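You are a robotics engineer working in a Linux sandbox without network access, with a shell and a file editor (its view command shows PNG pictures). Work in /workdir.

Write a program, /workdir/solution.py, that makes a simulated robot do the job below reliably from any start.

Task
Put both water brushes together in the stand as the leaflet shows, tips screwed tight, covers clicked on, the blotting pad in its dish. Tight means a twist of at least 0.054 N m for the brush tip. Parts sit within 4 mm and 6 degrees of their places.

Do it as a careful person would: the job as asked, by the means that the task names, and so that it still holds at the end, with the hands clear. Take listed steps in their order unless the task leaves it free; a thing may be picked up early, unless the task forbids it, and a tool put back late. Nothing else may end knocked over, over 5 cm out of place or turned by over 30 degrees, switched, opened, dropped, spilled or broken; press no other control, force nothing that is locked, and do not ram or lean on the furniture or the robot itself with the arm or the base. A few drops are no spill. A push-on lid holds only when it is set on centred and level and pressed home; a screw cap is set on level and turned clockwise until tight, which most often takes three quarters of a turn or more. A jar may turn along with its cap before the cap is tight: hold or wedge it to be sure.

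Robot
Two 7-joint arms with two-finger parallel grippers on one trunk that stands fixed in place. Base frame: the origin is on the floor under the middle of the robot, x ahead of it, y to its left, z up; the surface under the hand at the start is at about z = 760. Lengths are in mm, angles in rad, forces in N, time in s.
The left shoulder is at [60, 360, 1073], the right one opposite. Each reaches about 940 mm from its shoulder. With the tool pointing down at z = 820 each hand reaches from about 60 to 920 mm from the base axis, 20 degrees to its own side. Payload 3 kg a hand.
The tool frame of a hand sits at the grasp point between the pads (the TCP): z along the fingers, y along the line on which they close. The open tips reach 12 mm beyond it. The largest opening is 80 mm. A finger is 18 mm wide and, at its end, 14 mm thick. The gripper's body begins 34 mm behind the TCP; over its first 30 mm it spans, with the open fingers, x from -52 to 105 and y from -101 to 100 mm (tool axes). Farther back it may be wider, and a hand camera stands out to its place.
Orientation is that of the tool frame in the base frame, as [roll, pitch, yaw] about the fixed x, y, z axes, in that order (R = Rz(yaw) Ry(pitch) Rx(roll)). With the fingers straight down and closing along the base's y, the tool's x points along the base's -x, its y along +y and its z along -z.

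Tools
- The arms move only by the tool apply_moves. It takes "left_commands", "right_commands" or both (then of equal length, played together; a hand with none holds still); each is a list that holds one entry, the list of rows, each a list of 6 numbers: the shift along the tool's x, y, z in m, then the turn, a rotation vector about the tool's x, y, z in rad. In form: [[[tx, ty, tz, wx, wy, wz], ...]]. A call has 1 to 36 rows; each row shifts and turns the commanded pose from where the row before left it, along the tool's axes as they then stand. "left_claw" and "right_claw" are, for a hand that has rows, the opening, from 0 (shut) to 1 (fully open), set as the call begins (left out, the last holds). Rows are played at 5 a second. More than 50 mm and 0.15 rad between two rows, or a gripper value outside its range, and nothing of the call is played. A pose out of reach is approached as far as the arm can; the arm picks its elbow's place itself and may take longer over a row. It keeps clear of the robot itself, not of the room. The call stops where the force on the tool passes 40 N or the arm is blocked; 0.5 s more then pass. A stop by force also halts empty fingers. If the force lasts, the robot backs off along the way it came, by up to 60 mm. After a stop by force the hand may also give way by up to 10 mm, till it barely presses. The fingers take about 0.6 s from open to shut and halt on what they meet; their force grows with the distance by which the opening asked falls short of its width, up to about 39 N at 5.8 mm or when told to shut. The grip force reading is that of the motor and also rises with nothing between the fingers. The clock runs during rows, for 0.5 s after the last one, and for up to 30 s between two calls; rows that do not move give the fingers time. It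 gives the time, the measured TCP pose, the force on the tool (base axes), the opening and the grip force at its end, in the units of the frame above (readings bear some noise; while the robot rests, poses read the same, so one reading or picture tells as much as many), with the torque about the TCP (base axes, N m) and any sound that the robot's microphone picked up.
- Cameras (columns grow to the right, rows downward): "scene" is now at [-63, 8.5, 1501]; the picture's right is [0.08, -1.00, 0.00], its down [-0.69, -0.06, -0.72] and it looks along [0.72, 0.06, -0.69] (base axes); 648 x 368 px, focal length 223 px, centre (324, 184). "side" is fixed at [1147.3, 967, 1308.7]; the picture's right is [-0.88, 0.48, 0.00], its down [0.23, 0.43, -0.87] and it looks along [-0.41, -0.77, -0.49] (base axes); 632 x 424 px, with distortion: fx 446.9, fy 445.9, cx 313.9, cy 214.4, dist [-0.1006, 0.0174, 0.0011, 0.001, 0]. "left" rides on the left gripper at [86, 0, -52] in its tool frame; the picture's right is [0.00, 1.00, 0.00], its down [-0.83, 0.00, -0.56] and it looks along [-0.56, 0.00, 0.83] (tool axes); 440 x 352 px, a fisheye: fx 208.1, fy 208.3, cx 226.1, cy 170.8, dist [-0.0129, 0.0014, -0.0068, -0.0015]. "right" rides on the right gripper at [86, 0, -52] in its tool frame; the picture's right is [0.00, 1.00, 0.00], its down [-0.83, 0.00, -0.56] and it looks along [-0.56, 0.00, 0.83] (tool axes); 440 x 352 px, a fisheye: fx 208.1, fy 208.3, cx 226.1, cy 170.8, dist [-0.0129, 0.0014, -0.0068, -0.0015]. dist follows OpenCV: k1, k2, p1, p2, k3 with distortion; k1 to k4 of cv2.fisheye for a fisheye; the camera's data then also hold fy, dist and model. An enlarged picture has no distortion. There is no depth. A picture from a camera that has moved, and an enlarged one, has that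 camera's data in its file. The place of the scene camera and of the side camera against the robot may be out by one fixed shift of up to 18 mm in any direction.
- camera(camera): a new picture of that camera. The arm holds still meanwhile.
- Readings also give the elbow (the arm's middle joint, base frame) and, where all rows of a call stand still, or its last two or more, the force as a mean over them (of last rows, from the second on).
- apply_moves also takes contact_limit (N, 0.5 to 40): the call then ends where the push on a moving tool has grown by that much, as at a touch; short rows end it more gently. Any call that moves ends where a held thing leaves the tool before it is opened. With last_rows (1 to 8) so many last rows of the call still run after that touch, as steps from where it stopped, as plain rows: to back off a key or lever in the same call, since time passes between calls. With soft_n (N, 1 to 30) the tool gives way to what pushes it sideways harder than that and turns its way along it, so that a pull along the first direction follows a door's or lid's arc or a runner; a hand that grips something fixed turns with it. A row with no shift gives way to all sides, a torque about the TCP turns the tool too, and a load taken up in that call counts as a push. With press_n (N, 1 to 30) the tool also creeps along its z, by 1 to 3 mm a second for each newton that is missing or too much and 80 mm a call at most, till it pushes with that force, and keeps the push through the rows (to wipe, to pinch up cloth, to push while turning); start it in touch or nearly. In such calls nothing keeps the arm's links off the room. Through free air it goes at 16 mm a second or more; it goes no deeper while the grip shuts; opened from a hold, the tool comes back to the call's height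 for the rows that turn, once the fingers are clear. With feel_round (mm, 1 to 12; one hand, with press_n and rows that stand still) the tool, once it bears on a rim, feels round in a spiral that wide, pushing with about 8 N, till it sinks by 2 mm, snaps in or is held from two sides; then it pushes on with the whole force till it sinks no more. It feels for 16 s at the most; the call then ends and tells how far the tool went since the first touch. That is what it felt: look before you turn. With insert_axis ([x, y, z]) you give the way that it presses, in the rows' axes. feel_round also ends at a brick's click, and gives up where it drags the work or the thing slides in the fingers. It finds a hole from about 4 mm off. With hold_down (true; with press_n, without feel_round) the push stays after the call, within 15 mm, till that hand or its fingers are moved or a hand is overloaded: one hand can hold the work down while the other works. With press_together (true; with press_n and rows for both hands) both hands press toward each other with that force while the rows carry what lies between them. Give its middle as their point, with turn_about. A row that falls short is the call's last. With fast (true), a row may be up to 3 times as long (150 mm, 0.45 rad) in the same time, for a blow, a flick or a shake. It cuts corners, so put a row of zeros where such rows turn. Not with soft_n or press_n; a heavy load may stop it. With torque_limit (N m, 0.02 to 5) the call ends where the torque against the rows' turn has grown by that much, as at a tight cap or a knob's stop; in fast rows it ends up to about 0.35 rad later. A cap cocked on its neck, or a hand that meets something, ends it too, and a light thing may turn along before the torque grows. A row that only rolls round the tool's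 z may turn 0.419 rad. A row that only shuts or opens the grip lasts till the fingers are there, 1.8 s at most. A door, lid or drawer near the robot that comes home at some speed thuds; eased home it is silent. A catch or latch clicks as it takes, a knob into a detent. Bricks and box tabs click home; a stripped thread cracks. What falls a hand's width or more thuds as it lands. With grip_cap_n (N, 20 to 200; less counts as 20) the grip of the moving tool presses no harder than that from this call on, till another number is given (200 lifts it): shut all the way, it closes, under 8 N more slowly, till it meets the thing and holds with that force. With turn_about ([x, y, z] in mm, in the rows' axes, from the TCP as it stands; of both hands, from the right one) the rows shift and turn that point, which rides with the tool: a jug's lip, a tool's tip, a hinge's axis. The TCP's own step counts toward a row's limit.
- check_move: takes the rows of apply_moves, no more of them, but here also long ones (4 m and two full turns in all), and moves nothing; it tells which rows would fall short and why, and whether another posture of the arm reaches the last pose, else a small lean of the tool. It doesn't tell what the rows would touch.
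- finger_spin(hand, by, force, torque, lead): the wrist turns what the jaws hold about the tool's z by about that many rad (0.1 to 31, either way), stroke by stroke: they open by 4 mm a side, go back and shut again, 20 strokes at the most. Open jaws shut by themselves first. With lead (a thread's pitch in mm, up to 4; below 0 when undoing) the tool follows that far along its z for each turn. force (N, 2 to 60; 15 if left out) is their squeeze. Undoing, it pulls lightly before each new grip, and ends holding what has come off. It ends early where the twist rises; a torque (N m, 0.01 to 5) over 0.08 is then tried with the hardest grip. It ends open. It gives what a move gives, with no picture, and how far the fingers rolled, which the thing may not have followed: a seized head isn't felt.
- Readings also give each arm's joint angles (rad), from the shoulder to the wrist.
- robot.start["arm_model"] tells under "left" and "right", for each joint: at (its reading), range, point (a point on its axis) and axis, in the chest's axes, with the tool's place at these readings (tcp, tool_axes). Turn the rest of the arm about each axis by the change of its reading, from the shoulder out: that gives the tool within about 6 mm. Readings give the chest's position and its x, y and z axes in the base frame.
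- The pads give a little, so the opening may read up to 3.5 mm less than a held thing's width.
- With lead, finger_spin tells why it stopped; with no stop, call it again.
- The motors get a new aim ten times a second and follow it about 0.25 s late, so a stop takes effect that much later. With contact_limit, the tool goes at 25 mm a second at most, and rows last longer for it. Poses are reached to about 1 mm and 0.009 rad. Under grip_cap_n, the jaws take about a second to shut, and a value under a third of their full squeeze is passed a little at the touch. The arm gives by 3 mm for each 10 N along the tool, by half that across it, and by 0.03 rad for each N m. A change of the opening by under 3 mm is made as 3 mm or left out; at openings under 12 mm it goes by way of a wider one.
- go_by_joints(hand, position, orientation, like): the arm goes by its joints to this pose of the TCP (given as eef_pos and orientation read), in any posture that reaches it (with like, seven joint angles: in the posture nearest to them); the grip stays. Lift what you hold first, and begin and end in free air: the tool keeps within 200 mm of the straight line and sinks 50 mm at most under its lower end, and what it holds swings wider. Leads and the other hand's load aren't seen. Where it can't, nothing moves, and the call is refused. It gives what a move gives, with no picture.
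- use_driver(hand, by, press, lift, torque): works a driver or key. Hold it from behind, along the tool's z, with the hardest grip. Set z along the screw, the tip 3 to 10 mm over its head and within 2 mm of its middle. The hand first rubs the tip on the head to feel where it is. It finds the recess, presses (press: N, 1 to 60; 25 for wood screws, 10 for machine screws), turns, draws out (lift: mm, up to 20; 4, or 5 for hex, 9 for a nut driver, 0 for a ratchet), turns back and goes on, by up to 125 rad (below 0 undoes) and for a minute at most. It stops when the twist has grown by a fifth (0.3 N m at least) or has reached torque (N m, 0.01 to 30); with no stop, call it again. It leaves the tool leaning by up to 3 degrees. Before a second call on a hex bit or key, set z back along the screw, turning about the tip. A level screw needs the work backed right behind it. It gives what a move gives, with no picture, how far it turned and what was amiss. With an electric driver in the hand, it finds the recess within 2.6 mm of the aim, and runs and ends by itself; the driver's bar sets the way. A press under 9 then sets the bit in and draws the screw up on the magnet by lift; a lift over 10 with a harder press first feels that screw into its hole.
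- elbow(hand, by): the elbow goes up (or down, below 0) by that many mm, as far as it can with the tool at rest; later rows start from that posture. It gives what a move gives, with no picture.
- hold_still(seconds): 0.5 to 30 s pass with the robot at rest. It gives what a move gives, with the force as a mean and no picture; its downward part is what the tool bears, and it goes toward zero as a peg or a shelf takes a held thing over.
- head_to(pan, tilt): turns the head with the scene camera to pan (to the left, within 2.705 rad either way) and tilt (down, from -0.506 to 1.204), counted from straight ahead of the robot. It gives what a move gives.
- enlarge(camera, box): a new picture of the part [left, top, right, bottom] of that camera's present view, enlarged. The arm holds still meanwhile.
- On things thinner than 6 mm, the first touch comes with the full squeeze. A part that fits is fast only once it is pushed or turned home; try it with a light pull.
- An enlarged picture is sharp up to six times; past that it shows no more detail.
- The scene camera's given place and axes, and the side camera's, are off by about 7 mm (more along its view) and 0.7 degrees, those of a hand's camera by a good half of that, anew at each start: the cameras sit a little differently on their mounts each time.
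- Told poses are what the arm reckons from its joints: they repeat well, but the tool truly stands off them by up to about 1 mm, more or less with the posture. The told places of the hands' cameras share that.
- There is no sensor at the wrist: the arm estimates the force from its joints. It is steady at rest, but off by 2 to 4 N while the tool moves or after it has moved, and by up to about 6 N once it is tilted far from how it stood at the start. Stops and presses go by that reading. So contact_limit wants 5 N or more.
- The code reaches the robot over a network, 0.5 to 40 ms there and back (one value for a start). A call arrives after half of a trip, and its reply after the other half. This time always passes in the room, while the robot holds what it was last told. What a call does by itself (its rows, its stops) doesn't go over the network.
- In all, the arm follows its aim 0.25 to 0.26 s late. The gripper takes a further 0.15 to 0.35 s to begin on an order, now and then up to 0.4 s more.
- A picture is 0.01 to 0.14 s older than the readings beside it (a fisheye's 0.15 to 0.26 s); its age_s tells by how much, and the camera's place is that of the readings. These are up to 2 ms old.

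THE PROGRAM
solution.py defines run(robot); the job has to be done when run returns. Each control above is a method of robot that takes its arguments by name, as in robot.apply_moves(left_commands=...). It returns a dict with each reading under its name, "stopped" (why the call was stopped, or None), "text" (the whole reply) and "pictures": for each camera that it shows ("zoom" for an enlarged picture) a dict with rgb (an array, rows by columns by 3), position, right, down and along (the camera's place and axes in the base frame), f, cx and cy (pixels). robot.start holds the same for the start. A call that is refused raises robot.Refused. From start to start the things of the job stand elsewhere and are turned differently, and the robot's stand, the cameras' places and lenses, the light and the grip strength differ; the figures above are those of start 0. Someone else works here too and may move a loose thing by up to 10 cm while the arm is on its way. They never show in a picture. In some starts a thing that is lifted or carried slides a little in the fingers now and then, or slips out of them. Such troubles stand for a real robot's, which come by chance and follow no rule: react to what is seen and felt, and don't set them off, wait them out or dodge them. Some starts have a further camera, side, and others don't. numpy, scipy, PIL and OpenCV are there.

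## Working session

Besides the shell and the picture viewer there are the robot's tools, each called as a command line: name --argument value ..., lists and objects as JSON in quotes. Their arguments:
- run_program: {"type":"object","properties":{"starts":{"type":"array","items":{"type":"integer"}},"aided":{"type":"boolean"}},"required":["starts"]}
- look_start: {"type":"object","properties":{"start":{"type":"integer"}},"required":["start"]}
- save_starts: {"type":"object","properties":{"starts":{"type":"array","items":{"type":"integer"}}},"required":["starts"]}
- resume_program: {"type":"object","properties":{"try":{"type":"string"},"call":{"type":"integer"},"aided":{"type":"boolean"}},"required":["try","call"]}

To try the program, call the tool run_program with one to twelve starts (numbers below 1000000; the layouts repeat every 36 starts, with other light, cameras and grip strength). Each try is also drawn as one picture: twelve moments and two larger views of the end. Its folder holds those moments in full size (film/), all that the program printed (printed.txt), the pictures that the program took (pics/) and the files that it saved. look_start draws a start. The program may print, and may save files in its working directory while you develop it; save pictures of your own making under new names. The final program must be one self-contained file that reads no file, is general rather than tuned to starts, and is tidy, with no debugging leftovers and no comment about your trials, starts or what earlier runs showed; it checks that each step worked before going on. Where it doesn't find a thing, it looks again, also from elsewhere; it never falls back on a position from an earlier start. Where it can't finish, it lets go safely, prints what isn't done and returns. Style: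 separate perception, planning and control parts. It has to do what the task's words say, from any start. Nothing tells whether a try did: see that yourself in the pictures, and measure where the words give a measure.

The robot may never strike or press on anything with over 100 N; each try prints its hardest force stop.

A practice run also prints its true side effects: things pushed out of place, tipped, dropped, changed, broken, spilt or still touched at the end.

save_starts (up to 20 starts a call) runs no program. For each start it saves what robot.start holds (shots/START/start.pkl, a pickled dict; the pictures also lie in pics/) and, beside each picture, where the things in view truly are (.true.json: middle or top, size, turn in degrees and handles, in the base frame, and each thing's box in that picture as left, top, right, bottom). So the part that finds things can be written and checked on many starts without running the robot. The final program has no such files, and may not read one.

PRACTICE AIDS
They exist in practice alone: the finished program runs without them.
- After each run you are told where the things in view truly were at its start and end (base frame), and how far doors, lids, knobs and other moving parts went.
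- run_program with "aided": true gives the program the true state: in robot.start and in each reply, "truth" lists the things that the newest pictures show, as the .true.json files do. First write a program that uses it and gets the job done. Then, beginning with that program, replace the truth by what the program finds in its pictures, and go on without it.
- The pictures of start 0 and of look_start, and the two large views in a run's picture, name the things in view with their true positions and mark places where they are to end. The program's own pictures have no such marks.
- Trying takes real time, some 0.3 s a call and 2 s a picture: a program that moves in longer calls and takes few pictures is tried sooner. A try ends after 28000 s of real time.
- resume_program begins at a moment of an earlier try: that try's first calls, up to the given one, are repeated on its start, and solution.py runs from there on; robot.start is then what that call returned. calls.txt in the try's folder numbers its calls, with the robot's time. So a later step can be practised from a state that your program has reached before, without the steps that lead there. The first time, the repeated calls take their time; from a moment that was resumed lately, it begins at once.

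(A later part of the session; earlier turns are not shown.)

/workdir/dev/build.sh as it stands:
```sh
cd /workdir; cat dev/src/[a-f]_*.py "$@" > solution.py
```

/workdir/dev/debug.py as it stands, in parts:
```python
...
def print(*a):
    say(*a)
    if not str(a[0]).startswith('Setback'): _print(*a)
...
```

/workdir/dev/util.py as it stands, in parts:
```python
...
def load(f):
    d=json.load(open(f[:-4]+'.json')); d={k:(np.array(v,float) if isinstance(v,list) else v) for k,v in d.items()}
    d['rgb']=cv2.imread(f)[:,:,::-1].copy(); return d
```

run_program --starts '[21,57,3,4,10,13,24,1]' --aided true

```text
start 21: the program ran to its end; ended at 1607 s after 990 calls; force stops 0; side effects: none; picture: runs/048_start21/film.png
truly, at the start (base frame, mm): blotting pad middle [598.0, 110.0, 777.0], turned -72.0 degrees; brush barrel middle [690.0, 179.0, 780.0], turned 180.0 degrees; brush barrel middle [690.0, -120.0, 780.0], turned 0.0 degrees; brush tip middle [595.0, 267.0, 766.0], turned 89.0 degrees; brush cover middle [743.0, 100.0, 773.0], turned -33.0 degrees; brush tip middle [555.0, -60.0, 770.0], turned -174.0 degrees; brush cover middle [735.0, -92.0, 774.0], turned 10.0 degrees; water brush leaflet middle [627.0, 497.0, 893.0], turned -90.0 degrees; sponge middle [830.0, -325.0, 776.0]; blank white card middle [817.0, -166.0, 765.0], its own corners [[775.0, -222.0, 765.0], [857.0, -223.0, 765.0], [859.0, -110.0, 765.0], [777.0, -109.0, 765.0]], 100% lying open; brush stand middle [680.0, 26.0, 783.0], turned -90.0 degrees; project board middle [650.0, 30.0, 770.0], turned -90.0 degrees
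truly, at the end (base frame, mm): blotting pad middle [681.0, -23.0, 785.0], turned 180.0 degrees; brush barrel middle [680.0, 80.0, 821.0], turned 90.0 degrees; brush barrel middle [680.0, 30.0, 821.0], turned 90.0 degrees; brush tip middle [680.0, 80.0, 889.0], turned -78.0 degrees; brush cover middle [680.0, 80.0, 901.0], turned 165.0 degrees; brush tip middle [680.0, 30.0, 889.0], turned -158.0 degrees; brush cover middle [680.0, 30.0, 901.0], turned 159.0 degrees; water brush leaflet middle [627.0, 497.0, 893.0], turned -90.0 degrees
truly, parts that move: embossing folder turns from 0 (shut) to 104 (open) degrees: -0 at the start, -0 to -0 on the way, -0 at the end; press bed slides from 0 (shut) to 235 (open) mm: 0 at the start, 0 to 0 on the way, 0 at the end
Done.
setbacks 0 cpu 328

start 57: the program ran to its end; ended at 1635 s after 1014 calls; force stops 0; side effects: none; picture: runs/048_start57/film.png
truly, at the start (base frame, mm): blotting pad middle [598.0, 110.0, 777.0], turned -71.0 degrees; brush barrel middle [690.0, 180.0, 780.0], turned -180.0 degrees; brush barrel middle [690.0, -120.0, 780.0], turned 0.0 degrees; brush tip middle [595.0, 267.0, 766.0], turned 89.0 degrees; brush cover middle [743.0, 100.0, 773.0], turned -33.0 degrees; brush tip middle [555.0, -60.0, 770.0], turned -174.0 degrees; brush cover middle [735.0, -92.0, 774.0], turned 10.0 degrees; brush stand middle [680.0, 27.0, 783.0], turned -90.0 degrees; project board middle [650.0, 30.0, 770.0], turned -90.0 degrees; water brush leaflet middle [627.0, 497.0, 893.0], turned -90.0 degrees; pen cap middle [836.0, 246.0, 771.0], turned -105.0 degrees; water brush middle [814.0, 81.0, 772.0], turned 146.0 degrees; pen cap middle [846.0, 200.0, 771.0], turned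 -103.0 degrees; pen cap middle [860.0, 225.0, 771.0], turned -95.0 degrees; brush head middle [870.0, 122.0, 772.0], turned 149.0 degrees; harbour brush pen middle [888.0, 230.0, 770.0], turned -105.0 degrees
truly, at the end (base frame, mm): blotting pad middle [680.0, -23.0, 785.0], turned -180.0 degrees; brush barrel middle [681.0, 80.0, 821.0], turned 90.0 degrees; brush barrel middle [681.0, 31.0, 821.0], turned 90.0 degrees; brush tip middle [681.0, 80.0, 889.0], turned -80.0 degrees; brush cover middle [681.0, 80.0, 901.0], turned 165.0 degrees; brush tip middle [681.0, 31.0, 889.0], turned -164.0 degrees; brush cover middle [681.0, 31.0, 901.0], turned 155.0 degrees; water brush leaflet middle [627.0, 498.0, 893.0], turned -90.0 degrees
truly, parts that move: embossing folder turns from 0 (shut) to 104 (open) degrees: -0 at the start, -0 to -0 on the way, -0 at the end; press bed slides from 0 (shut) to 235 (open) mm: 0 at the start, 0 to 0 on the way, 0 at the end
Done.
setbacks 0 cpu 298

start 3: the program ran to its end; ended at 1609 s after 1001 calls; force stops 0; side effects: none; picture: runs/048_start3/film.png
truly, at the start (base frame, mm): blotting pad middle [703.0, 28.0, 777.0], turned -96.0 degrees; brush barrel middle [790.0, 230.0, 780.0], turned 180.0 degrees; brush barrel middle [790.0, -70.0, 780.0], turned 0.0 degrees; brush tip middle [859.0, 107.0, 766.0], turned -143.0 degrees; brush cover middle [634.0, 216.0, 768.0], turned -63.0 degrees; brush tip middle [675.0, 136.0, 772.0], turned -156.0 degrees; brush cover middle [697.0, 72.0, 773.0], turned -51.0 degrees; project board middle [750.0, 80.0, 770.0], turned -90.0 degrees; water brush leaflet middle [733.0, 554.0, 893.0], turned -91.0 degrees; brush stand middle [780.0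, 77.0, 783.0], turned -90.0 degrees; blank white card middle [917.0, -116.0, 765.0], its own corners [[875.0, -172.0, 765.0], [957.0, -173.0, 765.0], [959.0, -60.0, 765.0], [877.0, -59.0, 765.0]], 100% lying open; sponge middle [930.0, -275.0, 776.0]
truly, at the end (base frame, mm): blotting pad middle [780.0, 28.0, 785.0], turned -90.0 degrees; brush barrel middle [781.0, 130.0, 821.0], turned 89.0 degrees; brush barrel middle [780.0, 79.0, 821.0], turned 88.0 degrees; brush tip middle [781.0, 130.0, 889.0], turned 34.0 degrees; brush cover middle [781.0, 130.0, 901.0], turned -50.0 degrees; brush tip middle [780.0, 79.0, 889.0], turned -172.0 degrees; brush cover middle [780.0, 79.0, 901.0], turned -164.0 degrees; water brush leaflet middle [733.0, 554.0, 893.0], turned -91.0 degrees
truly, parts that move: embossing folder turns from 0 (shut) to 104 (open) degrees: -0 at the start, -0 to -0 on the way, -0 at the end; press bed slides from 0 (shut) to 235 (open) mm: 0 at the start, 0 to 0 on the way, 0 at the end
Done.
setbacks 0 cpu 210

start 4: the program ran to its end; ended at 1506 s after 977 calls; force stops 0; side effects: none; picture: runs/048_start4/film.png
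truly, at the start (base frame, mm): blotting pad middle [544.0, -156.0, 777.0], turned -105.0 degrees; brush barrel middle [640.0, 30.0, 780.0], turned 180.0 degrees; brush barrel middle [640.0, -270.0, 780.0], turned 0.0 degrees; brush tip middle [592.0, 71.0, 772.0], turned 68.0 degrees; brush cover middle [594.0, 32.0, 774.0], turned 38.0 degrees; brush tip middle [511.0, -18.0, 771.0], turned -175.0 degrees; brush cover middle [568.0, -239.0, 774.0], turned 50.0 degrees; water brush leaflet middle [603.0, 377.0, 893.0], turned -86.0 degrees; brush stand middle [630.0, -123.0, 783.0], turned -90.0 degrees; project board middle [600.0, -120.0, 770.0], turned -90.0 degrees; blank white card middle [767.0, -316.0, 765.0], its own corners [[725.0, -372.0, 765.0], [807.0, -373.0, 765.0], [809.0, -260.0, 765.0], [727.0, -259.0, 765.0]], 100% lying open; water brush middle [764.0, -69.0, 772.0], turned 146.0 degrees; blue card middle [785.0, 235.0, 760.0], its own corners [[726.0, 272.0, 760.0], [731.0, 190.0, 760.0], [844.0, 198.0, 760.0], [839.0, 280.0, 760.0]], 100% lying open; sponge middle [780.0, -475.0, 776.0]; brush head middle [820.0, -28.0, 772.0], turned 149.0 degrees; harbour brush pen middle [838.0, 80.0, 770.0], turned -105.0 degrees
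truly, at the end (base frame, mm): blotting pad middle [635.0, -168.0, 785.0], turned -87.0 degrees; brush barrel middle [630.0, -65.0, 821.0], turned 93.0 degrees; brush barrel middle [632.0, -115.0, 821.0], turned 93.0 degrees; brush tip middle [630.0, -65.0, 889.0], turned -113.0 degrees; brush cover middle [630.0, -65.0, 901.0], turned 13.0 degrees; brush tip middle [632.0, -115.0, 889.0], turned 171.0 degrees; brush cover middle [632.0, -115.0, 901.0], turned 180.0 degrees; water brush leaflet middle [603.0, 377.0, 893.0], turned -86.0 degrees
Done.
setbacks 0 cpu 196

start 10: the program ran to its end; ended at 1324 s after 851 calls; force stops 0; side effects: none; picture: runs/048_start10/film.png
truly, at the start (base frame, mm): blotting pad middle [582.0, 191.0, 777.0], turned 94.0 degrees; brush barrel middle [690.0, 129.0, 780.0], turned 180.0 degrees; brush barrel middle [690.0, -170.0, 780.0], turned 0.0 degrees; brush tip middle [530.0, -5.0, 766.0], turned 45.0 degrees; brush cover middle [645.0, 147.0, 773.0], turned 22.0 degrees; brush tip middle [593.0, -178.0, 772.0], turned 120.0 degrees; brush cover middle [574.0, 69.0, 773.0], turned 108.0 degrees; water brush leaflet middle [643.0, 470.0, 893.0], turned -85.0 degrees; brush stand middle [680.0, -24.0, 783.0], turned -90.0 degrees; project board middle [650.0, -20.0, 770.0], turned -90.0 degrees; blank white card middle [817.0, -216.0, 765.0], its own corners [[775.0, -272.0, 765.0], [857.0, -273.0, 765.0], [859.0, -160.0, 765.0], [777.0, -159.0, 765.0]], 100% lying open; blue card middle [835.0, 335.0, 760.0], its own corners [[776.0, 372.0, 760.0], [781.0, 290.0, 760.0], [894.0, 298.0, 760.0], [889.0, 380.0, 760.0]], 100% lying open
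truly, at the end (base frame, mm): blotting pad middle [682.0, -74.0, 785.0], turned 91.0 degrees; brush barrel middle [681.0, 29.0, 821.0], turned 92.0 degrees; brush barrel middle [682.0, -21.0, 821.0], turned 90.0 degrees; brush tip middle [681.0, 29.0, 889.0], turned 47.0 degrees; brush cover middle [681.0, 29.0, 901.0], turned 164.0 degrees; brush tip middle [682.0, -21.0, 889.0], turned 146.0 degrees; brush cover middle [682.0, -21.0, 901.0], turned 165.0 degrees; water brush leaflet middle [643.0, 470.0, 893.0], turned -85.0 degrees
truly, parts that move: embossing folder turns from 0 (shut) to 104 (open) degrees: -0 at the start, -0 to -0 on the way, -0 at the end; press bed slides from 0 (shut) to 235 (open) mm: 0 at the start, 0 to 0 on the way, 0 at the end
Done.
setbacks 0 cpu 87

start 13: the program ran to its end; ended at 1792 s after 1188 calls; force stops 0; side effects: none; picture: runs/048_start13/film.png
truly, at the start (base frame, mm): blotting pad middle [552.0, 148.0, 775.0], turned 106.0 degrees; brush barrel middle [690.0, 130.0, 780.0], turned -180.0 degrees; brush barrel middle [690.0, -170.0, 780.0], turned 0.0 degrees; brush tip middle [748.0, 58.0, 768.0], turned 39.0 degrees; brush cover middle [515.0, -20.0, 767.0], turned 59.0 degrees; brush tip middle [749.0, 28.0, 768.0], turned 38.0 degrees; brush cover middle [632.0, -178.0, 773.0], turned 87.0 degrees; water brush leaflet middle [655.0, 468.0, 893.0], turned -88.0 degrees; brush stand middle [680.0, -23.0, 783.0], turned -90.0 degrees; project board middle [650.0, -20.0, 770.0], turned -90.0 degrees; blank white card middle [817.0, -216.0, 765.0], its own corners [[775.0, -272.0, 765.0], [857.0, -273.0, 765.0], [859.0, -160.0, 765.0], [777.0, -159.0, 765.0]], 100% lying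 open; sponge middle [830.0, -375.0, 776.0]
truly, at the end (base frame, mm): blotting pad middle [680.0, -71.0, 785.0], turned -2.0 degrees; brush barrel middle [682.0, 31.0, 821.0], turned 88.0 degrees; brush barrel middle [681.0, -19.0, 821.0], turned 92.0 degrees; brush tip middle [682.0, 31.0, 889.0], turned -104.0 degrees; brush cover middle [682.0, 31.0, 901.0], turned 44.0 degrees; brush tip middle [681.0, -19.0, 889.0], turned 77.0 degrees; brush cover middle [681.0, -19.0, 901.0], turned 161.0 degrees; water brush leaflet middle [655.0, 468.0, 893.0], turned -88.0 degrees
truly, parts that move: embossing folder turns from 0 (shut) to 104 (open) degrees: -0 at the start, -0 to -0 on the way, -0 at the end; press bed slides from 0 (shut) to 235 (open) mm: 0 at the start, 0 to 0 on the way, 0 at the end
Done.
setbacks 1 cpu 142

start 24: the program ran to its end; ended at 1571 s after 1026 calls; force stops 0; side effects: none; picture: runs/048_start24/film.png
truly, at the start (base frame, mm): blotting pad middle [579.0, -63.0, 777.0], turned 48.0 degrees; brush barrel middle [690.0, 179.0, 780.0], turned 180.0 degrees; brush barrel middle [690.0, -120.0, 780.0], turned 0.0 degrees; brush tip middle [635.0, -155.0, 772.0], turned -143.0 degrees; brush cover middle [555.0, 206.0, 772.0], turned 178.0 degrees; brush tip middle [643.0, -82.0, 772.0], turned 148.0 degrees; brush cover middle [762.0, 61.0, 768.0], turned 171.0 degrees; brush stand middle [680.0, 26.0, 783.0], turned -90.0 degrees; project board middle [650.0, 30.0, 770.0], turned -90.0 degrees; water brush leaflet middle [637.0, 548.0, 893.0], turned -92.0 degrees; sponge middle [830.0, -325.0, 776.0]; pen cap middle [836.0, 246.0, 771.0], turned -105.0 degrees; water brush middle [814.0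, 81.0, 772.0], turned 146.0 degrees; pen cap middle [846.0, 200.0, 771.0], turned -103.0 degrees; blank white card middle [817.0, -166.0, 765.0], its own corners [[775.0, -222.0, 765.0], [857.0, -223.0, 765.0], [859.0, -110.0, 765.0], [777.0, -109.0, 765.0]], 100% lying open; pen cap middle [853.0, 254.0, 771.0], turned 72.0 degrees
truly, at the end (base frame, mm): blotting pad middle [681.0, -24.0, 785.0], turned 90.0 degrees; brush barrel middle [681.0, 80.0, 821.0], turned 90.0 degrees; brush barrel middle [680.0, 31.0, 821.0], turned 90.0 degrees; brush tip middle [681.0, 80.0, 889.0], turned 169.0 degrees; brush cover middle [681.0, 80.0, 901.0], turned -165.0 degrees; brush tip middle [680.0, 31.0, 889.0], turned -169.0 degrees; brush cover middle [680.0, 31.0, 901.0], turned -16.0 degrees; water brush leaflet middle [637.0, 548.0, 893.0], turned -92.0 degrees
truly, parts that move: embossing folder turns from 0 (shut) to 104 (open) degrees: -0 at the start, -0 to -0 on the way, -0 at the end; press bed slides from 0 (shut) to 235 (open) mm: 0 at the start, 0 to 0 on the way, 0 at the end
Done.
setbacks 0 cpu 138

start 1: the program ran to its end; ended at 1910 s after 1225 calls; force stops 1, the hardest at 40 N; side effects: none; picture: runs/048_start1/film.png
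truly, at the start (base frame, mm): blotting pad middle [678.0, -117.0, 777.0], turned 22.0 degrees; brush barrel middle [790.0, 129.0, 780.0], turned 180.0 degrees; brush barrel middle [790.0, -170.0, 780.0], turned 0.0 degrees; brush tip middle [649.0, 104.0, 768.0], turned -116.0 degrees; brush cover middle [857.0, 92.0, 768.0], turned 23.0 degrees; brush tip middle [762.0, -169.0, 772.0], turned 1.0 degrees; brush cover middle [705.0, 37.0, 773.0], turned -67.0 degrees; water brush leaflet middle [752.0, 436.0, 893.0], turned -88.0 degrees; brush stand middle [780.0, -24.0, 783.0], turned -90.0 degrees; project board middle [750.0, -20.0, 770.0], turned -90.0 degrees; water brush middle [914.0, 31.0, 772.0], turned 146.0 degrees; blue card middle [935.0, 335.0, 760.0], its own corners [[876.0, 372.0, 760.0], [881.0, 290.0, 760.0], [994.0, 298.0, 760.0], [989.0, 380.0, 760.0]], 100% lying open; brush head middle [970.0, 72.0, 772.0], turned 149.0 degrees; harbour brush pen middle [989.0, 180.0, 770.0], turned -105.0 degrees
truly, at the end (base frame, mm): blotting pad middle [775.0, -73.0, 785.0], turned 1.0 degrees; brush barrel middle [773.0, 29.0, 821.0], turned 89.0 degrees; brush barrel middle [774.0, -22.0, 821.0], turned 92.0 degrees; brush tip middle [773.0, 29.0, 889.0], turned -91.0 degrees; brush cover middle [773.0, 29.0, 901.0], turned 78.0 degrees; brush tip middle [774.0, -22.0, 889.0], turned -119.0 degrees; brush cover middle [774.0, -22.0, 901.0], turned 169.0 degrees; water brush leaflet middle [752.0, 436.0, 893.0], turned -88.0 degrees
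Done.
setbacks 4 cpu 287
```

```bash
cd /workdir; cp -r dev/src dev/src_v11; for s in 4 1; do echo == $s; grep -E "TAKE|Setback|close_on|shove|STOP [^f]|heard| stand \[|lower|spin \(|press" runs/048_start$s/trace.txt | cut -c1-150 | sed -e 's/ q \[.*//' | head -100; done
```

```text
== 4
[44 48s]  stand [630.15 -94.99 800.  ] 0.03 sup 1.00
[80 90s]  stand [629.7  -95.31 799.99] 0.11 sup 1.00
[99 112s]  stand [628.35 -94.59 799.99] 0.79 sup 1.00
[102 118s]  stand [628.35 -94.59 799.99] 0.79 sup 1.00
[117 137s] TAKE magenta pad fetch right bite 10.0 off [ 0.  -0.  24.5] toolz [-0.  0. -1.] open 54 cost 0.0/1.5 way [ 0.  0. 45.]
[138 166s] close_on right magenta pad w 39.4 F 17.4 dz 0.6 
[151 181s]  stand [629.25 -94.96 799.99] 0.33 sup 0.91
[153 182s]  stand [630.11 -95.02 799.99] 0.03 sup 0.85
[165 196s] lower True left [-0.38 -0.29 -0.24] F [-2.1  0.5  6.1]
[169 201s]  stand [630.19 -95.12 799.99] 0.04 sup 1.00
[182 219s]  stand [628.37 -94.59 799.99] 0.78 sup 1.00
[237 285s] choose_shove blue tip left bite 3.0 off [ -3.93 -18.34 -57.73] toolz [-0.98  0.    0.19] open 80 cost 4.6/12.2 way [ 0.  0. 45.] push [-7.8
[245 328s] shove blue tip [594.63  72.06 774.09] 
[254 337s]  stand [628.37 -94.59 799.99] 0.78 sup 1.00
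[278 370s]  stand [628.37 -94.6  799.99] 0.77 sup 1.00
[303 402s]  stand [628.37 -94.59 799.99] 0.77 sup 1.00
[329 438s]  stand [628.37 -94.59 799.99] 0.77 sup 1.00
[373 495s]  stand [628.37 -94.59 799.99] 0.78 sup 1.00
[389 516s] TAKE blue barrel fetch left bite 8.0 off [ 1.94 -0.   56.48] toolz [-0.97 -0.   -0.24] open 27 cost 2.3/3.4 way [ 0.  0. 45.]
[404 540s] close_on left blue barrel w 16.6 F 17.8 dz 0.2 
[420 559s]  stand [630.17 -95.2  799.99] 0.02 sup 1.00
[422 560s]  stand [629.77 -95.25 799.99] -0.05 sup 1.00
[434 576s] lower True left [ 0.48 -0.23  0.54] F [-1.4  0.   2. ]
[438 581s]  stand [629.69 -95.27 799.99] 0.06 sup 1.00
[451 597s]  stand [628.42 -94.67 799.99] 0.71 sup 1.00
[467 616s] TAKE orange barrel fetch right bite 9.0 off [ 1.94  0.   50.48] toolz [-0.97 -0.   -0.24] open 27 cost 0.1/1.6 way [ 0.  0. 45.]
[480 637s] close_on right orange barrel w 16.5 F 17.7 dz 0.9 
[501 661s]  stand [629.55 -94.88 799.99] 0.02 sup 0.99
[503 662s]  stand [630.21 -95.13 799.99] -0.07 sup 0.94
[515 678s] lower True left [ 0.59 -0.23  0.99] F [-0.1 -0.5  3. ]
[519 683s]  stand [630.35 -95.15 799.99] -0.09 sup 0.97
[533 701s]  stand [628.46 -94.69 799.99] 0.70 sup 1.00
[549 721s] TAKE blue tip shift right bite 8.0 off [ 3.88 -0.06  9.03] toolz [-0.97  0.01  0.24] open 26 cost 1.1/1.6 way [ 0.  0. 45.]
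[570 754s] close_on right blue tip w 15.3 F 17.6 dz 0.7 
[586 779s]  stand [628.47 -94.69 799.99] 0.70 sup 1.00
[603 800s] TAKE blue tip fetch left bite 6.5 off [5.46 0.   8.67] toolz [-0.99 -0.   -0.12] open 26 cost 0.6/1.7 way [ 0.  0. 45.]
[621 828s] close_on left blue tip w 15.5 F 17.8 dz 0.4 
[649 860s] lower True left [-0.09 -0.13 -0.47] F [-2.2  0.9  5.1]
[653 865s]  stand [629.68 -95.28 799.99] 0.08 sup 1.00
[671 918s] spin (6.283, False) [631.8 -69.4 889.3] F [0.8 0.3 2.3] q7 -0.845 
[673 950s] spin (6.283, False) [630.4 -70.6 887.8] F [1.6 0.3 0.7] q7 -0.829 
[675 980s] spin (6.283, False) [629.3 -69.6 887.5] F [0.9 0.6 2.1] q7 -0.812 
[677 994s] spin (0.14, True) [629.1 -70.4 887.3] F [0.  0.8 1.8] q7 -1.014 
[680 1009s] spin (0.157, True) [630.1 -70.8 887.4] F [ 0.9 -0.3  1.3] q7 -1.079 
[694 1026s]  stand [628.42 -94.68 799.99] 0.68 sup 1.00
[711 1045s] TAKE orange tip fetch left bite 6.5 off [5.46 0.02 8.67] toolz [-0.99 -0.   -0.12] open 26 cost 0.6/1.8 way [ 0.  0. 45.]
[729 1075s] close_on left orange tip w 15.3 F 18.3 dz 0.0 
[758 1108s] lower True left [ 0.24 -0.65 -0.57] F [-1.7 -0.4  6. ]
[762 1113s]  stand [629.74 -95.59 799.99] 0.03 sup 1.00
[779 1164s] spin (6.283, False) [ 631.4 -120.   890.4] F [ 2.2 -1.2  1.4] q7 -0.812 
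[781 1195s] spin (6.283, False) [ 629.8 -120.6  888.8] F [0.5 0.  3. ] q7 -0.782 
[783 1226s] spin (6.283, False) [ 629.5 -119.8  887.9] F [ 2.1 -1.1  1.7] q7 -0.78 
[785 1240s] spin (0.314, True) [ 629.3 -120.8  887.8] F [ 1.2 -0.2  1.6] q7 -1.147 
[788 1255s] spin (0.157, True) [ 629.8 -120.5  888.1] F [ 1.  -0.6  0.4] q7 -1.0 
[803 1273s]  stand [628.41 -94.7  799.99] 0.62 sup 1.00
[819 1291s] TAKE blue cover fetch right bite 6.5 off [ 5.5 -0.  26. ] toolz [-1.  0. -0.] open 25 cost 0.9/2.0 way [ 0.  0. 45.]
[840 1324s] close_on right blue cover w 14.2 F 21.5 dz 0.8 
[870 1362s] lower True left [0.02 1.03 1.3 ] F [-1.3  1.   5.1]
[871 1365s] press 16 False [624.3 -65.  903.7] F [-1.2  1.8 16.7] 
[872 1367s] heard: snap
[872 1367s] press 24 True [624.7 -64.5 902.7] F [-1.6  1.1 24. ] 
[876 1373s]  stand [630.8  -90.97 799.99] 2.64 sup 1.00
[888 1388s]  stand [629.01 -90.31 799.99] 3.15 sup 1.00
[905 1406s] TAKE orange cover fetch right bite 6.5 off [ 5.5 -0.  21. ] toolz [-1.  0.  0.] open 32 cost 3.7/5.0 way [ 0.  0. 45.]
[926 1436s] close_on right orange cover w 14.2 F 19.6 dz 0.8 
[957 1476s] lower True left [ 0.16 -0.02  1.59] F [0.9 1.2 3.6]
[958 1479s] heard: snap
[958 1479s] press 16 True [ 627.  -114.4  898.9] F [ 0.   0.3 16.1] 
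[962 1484s]  stand [630.8  -90.72 799.99] 2.49 sup 1.00
[971 1497s]  stand [630.5  -90.97 799.99] 2.61 sup 0.98
== 1
[48 54s]  stand [779.89   5.92 799.97] 0.36 sup 1.00
[91 106s]  stand [780.33   5.12 799.96] 0.13 sup 1.00
[112 132s]  stand [780.48   5.25 799.96] 0.52 sup 1.00
[115 137s]  stand [780.48   5.25 799.96] 0.52 sup 1.00
[131 159s] TAKE magenta pad fetch right bite 10.0 off [-0.  -0.  24.5] toolz [ 0.  0. -1.] open 54 cost 0.0/1.8 way [ 0.  0. 45.]
[144 178s] close_on right magenta pad w 39.6 F 17.0 dz 0.7 
[157 194s]  stand [780.06   4.86 799.96] 0.13 sup 0.66
[159 195s]  stand [779.48   6.87 799.96] 0.28 sup 0.79
[176 212s] lower True left [0.45 0.53 1.23] F [ 0.  -0.1  0.9]
[180 218s]  stand [779.35   6.82 799.96] 0.36 sup 1.00
[192 233s]  stand [780.52   5.25 799.96] 0.56 sup 1.00
[229 277s] choose_shove blue cover left bite -1.1 off [ 13.66   1.   -20.11] toolz [-0.97 -0.24 -0.02] open 0 cost 5.5/32.0 way [  0. -60.  24.] push 
[229 277s] TAKE blue cover shift left bite 0.8 off [12.86  0.56 11.55] toolz [-0.96 -0.04  0.26] open 33 cost 24.5/27.7 way [ 0.  0. 45.]
[245 330s] STOP apply_moves stopped in row 7 (left hand): the held thing left the tool; the commanded pose is now the measured one
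[246 332s] Setback: the left arm was stopped: stopped in row 7 (left hand): the held thing left the tool; the commanded pose is now the measured one.
[255 344s]  stand [779.09   5.08 799.96] 0.79 sup 1.00
[271 365s] choose_shove blue cover left bite -1.1 off [ 14.     3.1  -19.66] toolz [-0.97 -0.24 -0.06] open 0 cost 5.5/28.2 way [ 0.  0. 45.] push [ 7
[271 365s] TAKE blue cover shift left bite 1.7 off [12.07  0.54 11.76] toolz [-0.96 -0.04  0.26] open 33 cost 21.8/24.2 way [ 0.  0. 45.]
[286 417s] STOP apply_moves stopped in row 8 (left hand): the force on the tool passed its limit at 40 N (the readings are from after the stop); the c
[287 419s] Setback: the left arm was stopped: stopped in row 8 (left hand): the force on the tool passed its limit at 40 N (the readings are from afte
[296 431s]  stand [776.38   4.79 799.96] 1.18 sup 1.00
[314 455s] choose_shove blue cover left bite -1.1 off [ 13.95   3.08 -19.7 ] toolz [-0.97 -0.24 -0.06] open 0 cost 7.3/22.6 way [ 0.  0. 45.] push [ 8
[314 455s] TAKE blue cover shift left bite 1.7 off [12.07  0.53 20.76] toolz [-0.96 -0.04  0.26] open 39 cost 13.6/16.0 way [ 0.  0. 45.]
[334 511s] close_on left blue cover w 14.3 F 15.9 dz -1.8 
[352 541s]  stand [773.27   3.83 799.96] 1.86 sup 1.00
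[375 570s]  stand [773.28   3.82 799.96] 1.83 sup 1.00
[402 607s]  stand [773.28   3.82 799.96] 1.83 sup 1.00
[418 628s] TAKE blue barrel shift left bite 8.0 off [ 4. -0. 44.] toolz [-1. -0. -0.] open 27 cost -0.1/1.5 way [ 0.  0. 45.]
[440 662s] close_on left blue barrel w 16.5 F 17.5 dz 0.3 
[468 702s]  stand [773.28   3.82 799.96] 1.83 sup 1.00
[485 725s] TAKE blue barrel fetch right bite 2.7 off [ 9.07  0.   58.26] toolz [-0.97 -0.   -0.24] open 27 cost 3.8/4.8 way [ 0.  0. 45.]
[503 752s] close_on right blue barrel w 16.3 F 17.5 dz 0.5 
[519 771s]  stand [772.19   3.39 799.96] 1.65 sup 0.90
[521 772s]  stand [772.75   4.84 799.96] 1.82 sup 0.81
[533 788s] lower True left [0.31 0.51 0.66] F [0.3 0.1 3.6]
[537 794s]  stand [772.65   4.31 799.96] 1.83 sup 0.88
[549 810s]  stand [773.34   3.83 799.96] 1.77 sup 1.00
[584 852s] TAKE orange barrel shift right bite 3.3 off [ 8.65 -0.91 44.  ] toolz [-0.99  0.1   0.  ] open 27 cost 2.8/3.9 way [ 0.  0. 45.]
[597 872s] close_on right orange barrel w 16.7 F 18.9 dz 0.7 
[617 899s]  stand [773.34   3.83 799.96] 1.77 sup 1.00
[634 920s] TAKE orange barrel fetch right bite 4.7 off [ 7.22 -0.   50.89] toolz [-0.99 -0.   -0.12] open 27 cost 1.0/2.1 way [ 0.  0. 45.]
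[651 945s] close_on right orange barrel w 16.3 F 17.0 dz 0.3 
[669 967s]  stand [771.54   3.12 799.96] 1.48 sup 0.86
[671 968s]  stand [772.61   4.53 799.96] 1.90 sup 0.98
[681 982s] lower True left [0.45 0.14 0.65] F [-0.8  0.   3.2]
[685 987s]  stand [772.57   4.8  799.96] 1.88 sup 1.00
[697 1004s]  stand [773.43   3.86 799.96] 1.78 sup 1.00
[715 1026s] TAKE blue tip fetch left bite 6.5 off [ 5.46 -0.01 10.67] toolz [-0.99  0.   -0.12] open 26 cost 0.4/1.5 way [ 0.  0. 45.]
[723 1039s] Setback: the fingers met something on their way to the blue tip.
[733 1052s]  stand [773.43   3.86 799.96] 1.78 sup 1.00
[749 1070s] TAKE blue tip fetch left bite 6.5 off [ 5.46 -0.   10.67] toolz [-0.99  0.   -0.12] open 26 cost 0.4/3.5 way [ 0.  0. 45.]
[756 1083s] Setback: the fingers met something on their way to the blue tip.
[766 1096s]  stand [773.43   3.85 799.96] 1.79 sup 1.00
[782 1115s] TAKE blue tip fetch right bite 4.7 off [ 7.22 -0.01  9.11] toolz [-0.99  0.    0.12] open 26 cost 2.2/3.6 way [ 0.  0. 45.]
[800 1146s] close_on right blue tip w 15.5 F 17.9 dz 0.3 
[835 1185s] lower True left [ 0.56 -0.12  0.52] F [-0.4 -0.1  3.8]
[839 1190s]  stand [772.56   4.48 799.96] 1.87 sup 0.91
[864 1254s] spin (6.283, False) [771.4  28.6 889.1] F [ 0.7 -0.1  0.4] q7 -1.089 
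[866 1284s] spin (6.283, False) [774.2  29.8 887.6] F [1.5 0.6 1.5] q7 -1.077 
[868 1315s] spin (6.283, False) [771.3  29.3 886.3] F [ 2.4 -0.6  0.6] q7 -1.075 
[870 1328s] spin (0.035, True) [772.3  27.9 886.4] F [ 3.  -0.3  1. ] q7 -1.283 
[873 1342s] spin (0.035, True) [772.4  29.  886.5] F [ 0.6 -0.5  0.1] q7 -1.286 
[887 1358s]  stand [773.52   4.01 799.96] 1.74 sup 1.00
[902 1376s] TAKE orange tip shift right bite 4.9 off [ 7.    0.07 -0.  ] toolz [-1.   -0.01  0.  ] open 32 cost 3.5/4.0 way [ 0.  0. 45.]
[917 1399s] close_on right orange tip w 15.1 F 18.0 dz -0.4 
[941 1435s]  stand [773.52   4.01 799.96] 1.75 sup 1.00
[959 1456s] TAKE orange tip fetch right bite 6.5 off [ 5.46 -0.06 10.67] toolz [-0.99  0.01 -0.12] open 26 cost 0.4/1.5 way [ 0.  0. 45.]
[972 1476s] close_on right orange tip w 15.5 F 17.9 dz 0.5 
[1004 1512s] lower True left [0.16 0.25 0.98] F [ 0.2 -1.3  3.2]
[1008 1517s]  stand [772.65   4.98 799.96] 1.78 sup 1.00
[1026 1569s] spin (6.283, False) [772.7 -21.  889.9] F [ 1.  -0.7 -0.5] q7 -1.077 
[1028 1600s] spin (6.283, False) [774.3 -19.7 888.9] F [ 0.9 -0.9  0.2] q7 -1.063 
[1030 1637s] spin (6.126, True) [773.9 -21.2 887.3] F [ 1.4 -0.7  1.1] q7 -1.03 
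[1033 1651s] spin (0.052, True) [773.9 -22.  887.4] F [ 0.8 -0.8  0.9] q7 -0.859 
[1047 1668s]  stand [773.52   4.02 799.96] 1.70 sup 1.00
[1062 1685s] TAKE blue cover fetch right bite 6.5 off [ 5.5  0.  26. ] toolz [-1. -0. -0.] open 25 cost 0.9/1.8 way [ 0.  0. 45.]
[1080 1709s] close_on right blue cover w 14.1 F 17.9 dz 0.3 
[1110 1748s] lower True left [0.24 0.85 1.25] F [-0.2 -0.1  3.5]
[1111 1751s] press 16 False [766.9  29.  903. ] F [-0.3 -0.1 16.3] 
[1112 1754s] press 24 False [768.2  29.2 902.5] F [-0.6  0.1 23.9] 
[1113 1756s] heard: snap
[1113 1756s] press 30 True [767.4  29.  886.8] F [ 0.4 -0.8 20.8] 
[1117 1762s]  stand [772.47   4.68 799.96] 1.63 sup 0.93
[1129 1778s]  stand [773.53   4.   799.96] 1.62 sup 1.00
[1147 1798s] TAKE orange cover fetch left bite 6.5 off [ 5.5  0.  26. ] toolz [-1. -0.  0.] open 25 cost 0.9/2.0 way [ 0.  0. 45.]
[1170 1829s] close_on left orange cover w 14.3 F 15.6 dz -0.4 
[1202 1872s] lower True left [-0.1   0.06  2.47] F [0.9 0.9 3. ]
[1203 1874s] heard: snap
[1203 1874s] press 16 True [769.1 -22.  903. ] F [ 0.6  2.5 16.1] 
[1207 1880s]  stand [773.64   3.6  799.96] 1.23 sup 1.00
[1221 1902s]  stand [772.96   4.08 799.96] 1.26 sup 0.98
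```

```bash
cd /workdir && grep -E "^\[(2[2-9][0-9]|3[0-3][0-9]) " runs/048_start1/trace.txt | grep -E "fit .*cover|choose_shove|STOP" | cut -c1-260; sed -n 238,246p runs/048_start1/calls.txt; sed -n 279,287p runs/048_start1/calls.txt; python3 - <<'EOF'
import pickle,numpy as np,cv2
from PIL import Image
LOG,V=pickle.load(open('/workdir/runs/048_start1/log.pkl','rb'))
ns=[l['views'][-1] for l in LOG if l['what']=='fit' and l['kind']=='cover' and l['colour']=='blue']
ns=sorted(set(n for n in ns if n<335))
print(ns)
ims=[cv2.resize(V[n]['rgb'],(420,420)) for n in ns][:6]
Image.fromarray(np.vstack([np.hstack(ims[0::2]),np.hstack(ims[1::2])])).save('/tmp/m.png')
EOF
```

```text
[229 277s] choose_shove blue cover left bite -1.1 off [ 13.66   1.   -20.11] toolz [-0.97 -0.24 -0.02] open 0 cost 5.5/32.0 way [  0. -60.  24.] push [  5.86 -10.47   0.  ] cpu 52.2
[240 319s]  fit last_look blue cover [856.91  93.46 768.42] hd -67 tilt 90.0 sup 0.97 cov 0.80 d [ 0.86  0.09 -0.7 ] [-0.18  0.41  0.  ] open 0.80 true [ 0.09 -1.46 -0.42] yaw 23.0 tilt 90
[245 330s] STOP apply_moves stopped in row 7 (left hand): the held thing left the tool; the commanded pose is now the measured one
[271 365s]  fit trial blue cover [854.61  86.82 767.21] hd -65 tilt 89.5 sup 0.98 cov 0.80 d [-3.47 -1.17 -0.03] [-4.8   0.52 -0.08] open 1.43 true [ 0.39 -0.82 -0.21] yaw 25.0 tilt 90
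[271 365s]  fit trial blue cover [854.18  87.67 767.27] hd 116 tilt 88.5 sup 0.94 cov 0.80 d [-3.41  1.22  0.98] [-3.98  1.5   0.06] open -1.55 true [ 0.82 -1.67 -0.27] yaw 25.0 tilt 90
[271 365s] choose_shove blue cover left bite -1.1 off [ 14.     3.1  -19.66] toolz [-0.97 -0.24 -0.06] open 0 cost 5.5/28.2 way [ 0.  0. 45.] push [ 7.26 -9.56  0.  ] cpu 63.8
[281 407s]  fit last_look blue cover [854.3   86.96 768.07] hd -65 tilt 89.5 sup 0.95 cov 0.79 d [ 0.61  0.12 -0.24] [-0.08 -0.04  0.  ] open 0.80 true [ 0.7  -0.96 -1.07] yaw 25.0 tilt 90
[286 417s] STOP apply_moves stopped in row 8 (left hand): the force on the tool passed its limit at 40 N (the readings are from after the stop); the commanded pose is now the mea
[314 455s]  fit trial blue cover [853.25  81.16 767.65] hd -54 tilt 89.6 sup 0.98 cov 0.84 d [-2.82 -0.51 -0.16] [-1.46  0.37  0.  ] open 0.80 true [ 0.75 -1.16  0.35] yaw 36.0 tilt 90
[314 455s]  fit trial blue cover [852.27  82.48 767.86] hd 126 tilt 90.0 sup 0.90 cov 0.84 d [-2.61  0.54  1.8 ] [-1.44  0.03  0.02] open -0.80 true [ 1.73 -2.48  0.14] yaw 36.0 tilt 90
[314 455s] choose_shove blue cover left bite -1.1 off [ 13.95   3.08 -19.7 ] toolz [-0.97 -0.24 -0.06] open 0 cost 7.3/22.6 way [ 0.  0. 45.] push [ 8.92 -8.02  0.  ] cpu 33.4
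[327 500s]  fit last_look blue cover [852.9   81.19 768.25] hd -54 tilt 89.9 sup 0.95 cov 0.80 d [ 0.6   0.27 -0.22] [-0.07 -0.29  0.  ] open 0.80 true [ 1.1  -1.19 -0.25] yaw 36.0 tilt 90
238 318.3 s go_by_joints
239 319.4 s hold_still
240 319.4 s enlarge
241 320.8 s apply_moves
242 323.3 s apply_moves
243 325.2 s apply_moves
244 327.3 s apply_moves
245 330.1 s apply_moves
246 331.9 s apply_moves
279 405.9 s go_by_joints
280 406.9 s hold_still
281 406.9 s enlarge
282 408.3 s apply_moves
283 410.8 s apply_moves
284 412.8 s apply_moves
285 415.3 s apply_moves
286 417.3 s apply_moves
287 418.8 s apply_moves
[210, 240, 271, 281, 314, 327]
```

View /tmp/m.png

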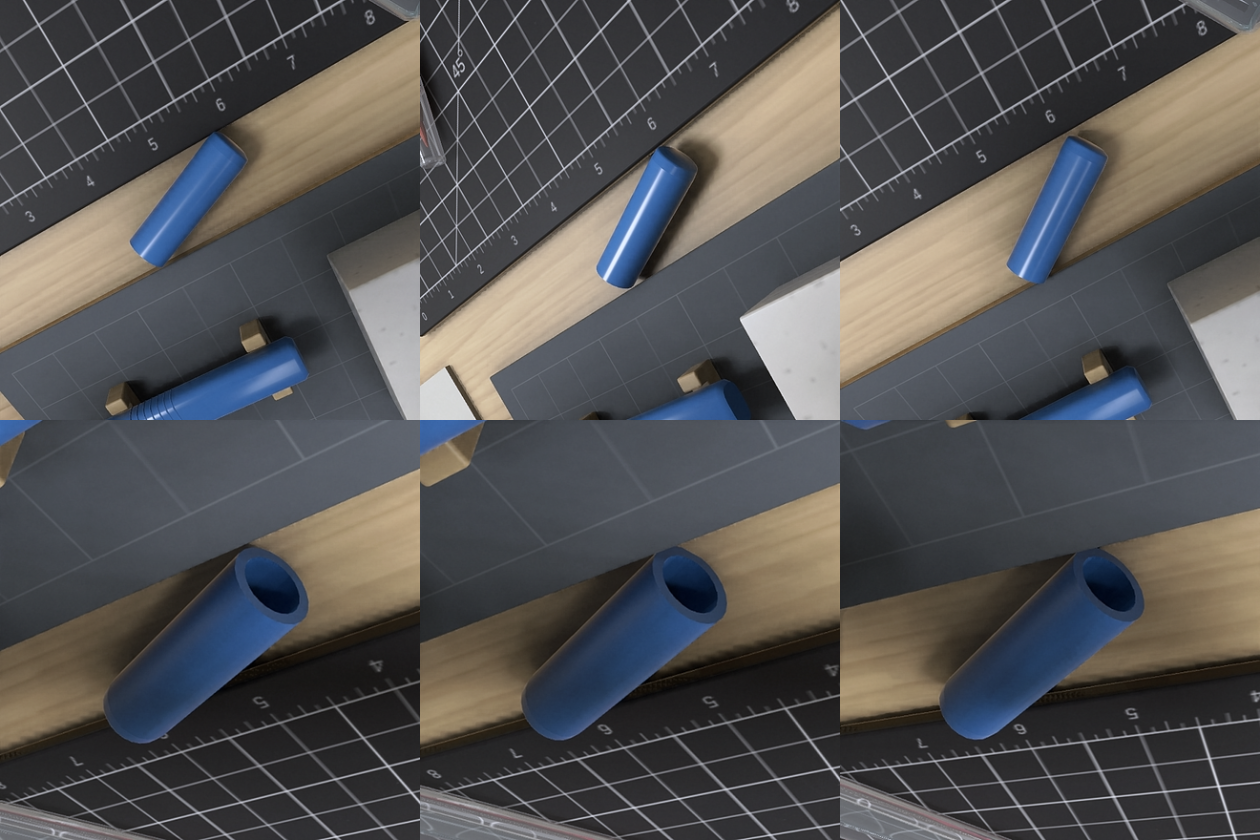

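```bash
cd /workdir && sh dev/build.sh && python3 /tmp/unused.py; awk 'length>120' solution.py; python3 -m pyflakes solution.py 2>&1 | head -5; grep -n -i -E "open\(|pickle|truth|trial|debug|earlier|run [0-9]|start [0-9]|TODO" solution.py; grep -n "print(" solution.py; wc -l solution.py; sed -n 1,45p solution.py; sed -n 1,24p dev/src/b_models.py; grep -n "^ *#" solution.py | grep -v "=====" | cut -c1-140
```

```text
python3.13: No module named pyflakes
622:        def residuals(trial):
623:            relative = misses(trial, matches) / scale
624:            return np.concatenate([0.5 * np.sign(relative) * np.sqrt(np.log1p(relative ** 2)), trial])
770:        trials = []
775:            trials.append((float(scores[row, column]), surface @ lying(shape, middle, heading)))
776:        found.append(max(trials, key=lambda entry: entry[0]))
804:    """The step within about the spread that scores best, by ever narrower random trials."""
985:    def trial(guess, spread):
997:    trials = [trial(lying(shape, np.zeros(3), heading + flip * DEG) @ pose(rotation=turn(Z * roll * DEG)),
999:    if shape is not PAD and max(fit.support + fit.cover for _, fit in trials) < 1.5:
1001:        trials += [trial(guess, (6, 6, 6, 0, 0, 0 if shape.round else 0.8)) for guess in on_end]
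1002:    fit = max(trials, key=lambda entry: entry[0])[1]
1013:    step = best_step(lambda trial: silhouette.score(nudged(guess, trial)), (25, 30, 0, 0, 0, 0.07), rounds=9)
2684:                print(f'Setback: {trouble}.')
2728:                print(f'While clearing up: {trouble}.')
2736:        print(f'Giving up: {trouble}.')
2739:    print(f'Not done: {", ".join(job.undone())}.' if job.undone() else 'Done.')
2739 solution.py
"""Puts two water brushes together in their stand and the blotting pad in its dish.

Lengths are in mm and angles in rad. A pose is a 4 x 4 matrix in the base frame unless its name
says otherwise. The parts of the file: geometry, models of the things, perception, planning,
control, and the job itself.
"""
import contextlib
import functools
import itertools
import math
from dataclasses import dataclass, replace

import cv2
import numpy as np
from scipy.ndimage import map_coordinates
from scipy.optimize import least_squares
from scipy.sparse.csgraph import dijkstra
from scipy.spatial.transform import Rotation

# ======================================================================================
# Geometry
# ======================================================================================

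X, Y, Z = np.eye(3)
DEG = math.pi / 180


def unit(vector):
    vector = np.asarray(vector, float)
    return vector / np.linalg.norm(vector, axis=-1, keepdims=True)


def turn(vector):
    """The rotation matrix of a rotation vector."""
    return cv2.Rodrigues(np.array(vector, float))[0]


def turn_vector(rotation):
    return Rotation.from_matrix(rotation).as_rotvec()


def roll_pitch_yaw(rotation):
    yaw = math.atan2(rotation[1, 0], rotation[0, 0])
    rest = turn(-Z * yaw) @ rotation
    return [math.atan2(-rest[1, 2], rest[1, 1]), math.atan2(-rest[2, 0], rest[0, 0]), yaw]
# ======================================================================================
# Models of the things and of the hand
# ======================================================================================

TABLE_HEIGHT = 760.0

# The stand's frame lies on its top, midway between the holes; y runs from BROAD to FINE.
STAND_TO_TABLE = 40.0
STAND_TO_BOARD = 34.0
TABLE_EDGE = -180.0
BOARD_LOW, BOARD_HIGH = (-120.0, -245.0), (60.0, 195.0)
SEAT_DEPTH = 26.0
HOLES = {'blue': 25.0, 'orange': -25.0}
HOLE_HALF = (7.1, 9.2)
DISH, DISH_RIM = -78.3, -16.0

# Heights over a barrel's foot at which the other parts have their own foot.
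TIP_SET_ON, TIP_HOME, COVER_HOME = 90.5, 86.0, 103.0
THREAD_PITCH = 1.5
THREAD_TURNS = (TIP_SET_ON - TIP_HOME) / THREAD_PITCH


@dataclass
class Shape:
21:# Geometry
182:# Models of the things and of the hand
187:# The stand's frame lies on its top, midway between the holes; y runs from BROAD to FINE.
197:# Heights over a barrel's foot at which the other parts have their own foot.
408:# The leaflet leans back over a flat foot; its frame lies at the foot's near right corner.
469:# Perception
1030:# Planning
1600:# How far above its seat a part first meets something.
1654:# Control
1806:# The job
1809:# The camera's bearing, its lean from upright and the hand's heading in degrees, and the distance.
1812:# In N m: the 0.054 that makes a tip tight, with a margin for the error of the wrist's reading.
1815:# In N: the limits of the squeeze for picking things up, and for pushing them into their seats.
1890:    # Moving
1948:    # Looking
2229:    # Taking and shifting
2473:    # Seating
2585:    # Fastening
2660:    # The order of the work
```

```bash
cd /workdir && python3 - <<'EOF'
import re
f='dev/src/c_perception.py'; s=open(f).read()
s=re.sub(r'\btrial\(', 'rated(', s); s=s.replace('random trials','random draws'); s=re.sub(r'\btrials\b','options',s); s=re.sub(r'\btrial\b','nudge',s)
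open(f,'w').write(s)
EOF
diff dev/src/c_perception.py dev/src_v11/c_perception.py | grep '^<'; grep -n -B3 -A12 "def rated" dev/src/c_perception.py | head -5; grep -n -A1 "options = \[rated" dev/src/c_perception.py; grep -n -w -E "options|nudge|rated" dev/src_v11/c_perception.py; awk 'length>120' dev/src/*.py; python3 -c "
import random; r=random.SystemRandom(); S=[r.randrange(1000,1000000) for _ in range(12)]; print(S,[s%36 for s in S])"
```

```text
<         def residuals(nudge):
<             relative = misses(nudge, matches) / scale
<             return np.concatenate([0.5 * np.sign(relative) * np.sqrt(np.log1p(relative ** 2)), nudge])
<         options = []
<             options.append((float(scores[row, column]), surface @ lying(shape, middle, heading)))
<         found.append(max(options, key=lambda entry: entry[0]))
<     """The step within about the spread that scores best, by ever narrower random draws."""
<     def rated(guess, spread):
<     options = [rated(lying(shape, np.zeros(3), heading + flip * DEG) @ pose(rotation=turn(Z * roll * DEG)),
<     if shape is not PAD and max(fit.support + fit.cover for _, fit in options) < 1.5:
<         options += [rated(guess, (6, 6, 6, 0, 0, 0 if shape.round else 0.8)) for guess in on_end]
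<     fit = max(options, key=lambda entry: entry[0])[1]
<     step = best_step(lambda nudge: silhouette.score(nudged(guess, nudge)), (25, 30, 0, 0, 0, 0.07), rounds=9)
515-    hub = crossing([view.eye for view, _, _ in spots], [transform(frame, shape.hub) for _, _, frame in spots])
516-    heading = heading_of(max(spots, key=lambda spot: spot[1])[2][:3, 0 if shape is PAD else 2])
517-
518:    def rated(guess, spread):
519-        guess = shifted(guess, hub - transform(guess, shape.hub))
530:    options = [rated(lying(shape, np.zeros(3), heading + flip * DEG) @ pose(rotation=turn(Z * roll * DEG)),
531-                    (2.5, 2.5, 2.5, 0.12, 0.12, 0.08 if shape is PAD else 0)) for flip in flips for roll in rolls]
165:def fit_stand(views, guess, boxes=(), spread=(3, 3, 1, 0, 0, 0.03), reaches=(8, 5, 3, 2), **options):
177:    return fit_edges(views, outline, guess, np.array(spread, float), reaches, falling=True, **options)
[534492, 883110, 357212, 352668, 14277, 8022, 259168, 974456, 887695, 667326, 448286, 953548] [0, 30, 20, 12, 21, 30, 4, 8, 7, 30, 14, 16]
```

```bash
cd /workdir && sed -i '531s/^/ /' dev/src/c_perception.py && sed -i "s/'trial'/'rated'/" dev/debug.py && sed -n 530,531p dev/src/c_perception.py && sh dev/build.sh && python3 -c "import ast;ast.parse(open('solution.py').read())" && OMP_NUM_THREADS=1 python3 dev/mock.py 16 && cp -r dev/src dev/src_v12 && cp solution.py dev/final_v12.py && md5sum solution.py
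```

```text
    options = [rated(lying(shape, np.zeros(3), heading + flip * DEG) @ pose(rotation=turn(Z * roll * DEG)),
                     (2.5, 2.5, 2.5, 0.12, 0.12, 0.08 if shape is PAD else 0)) for flip in flips for roll in rolls]
16  cpu 15 sw 452 mpadR0 bbarL0 obarR0 btipL1 otipL1 bcovR1 ocovR1 | no watcher magenta pad Done.
77a20aad9c4f59063e15a8cb45843652  solution.py
```

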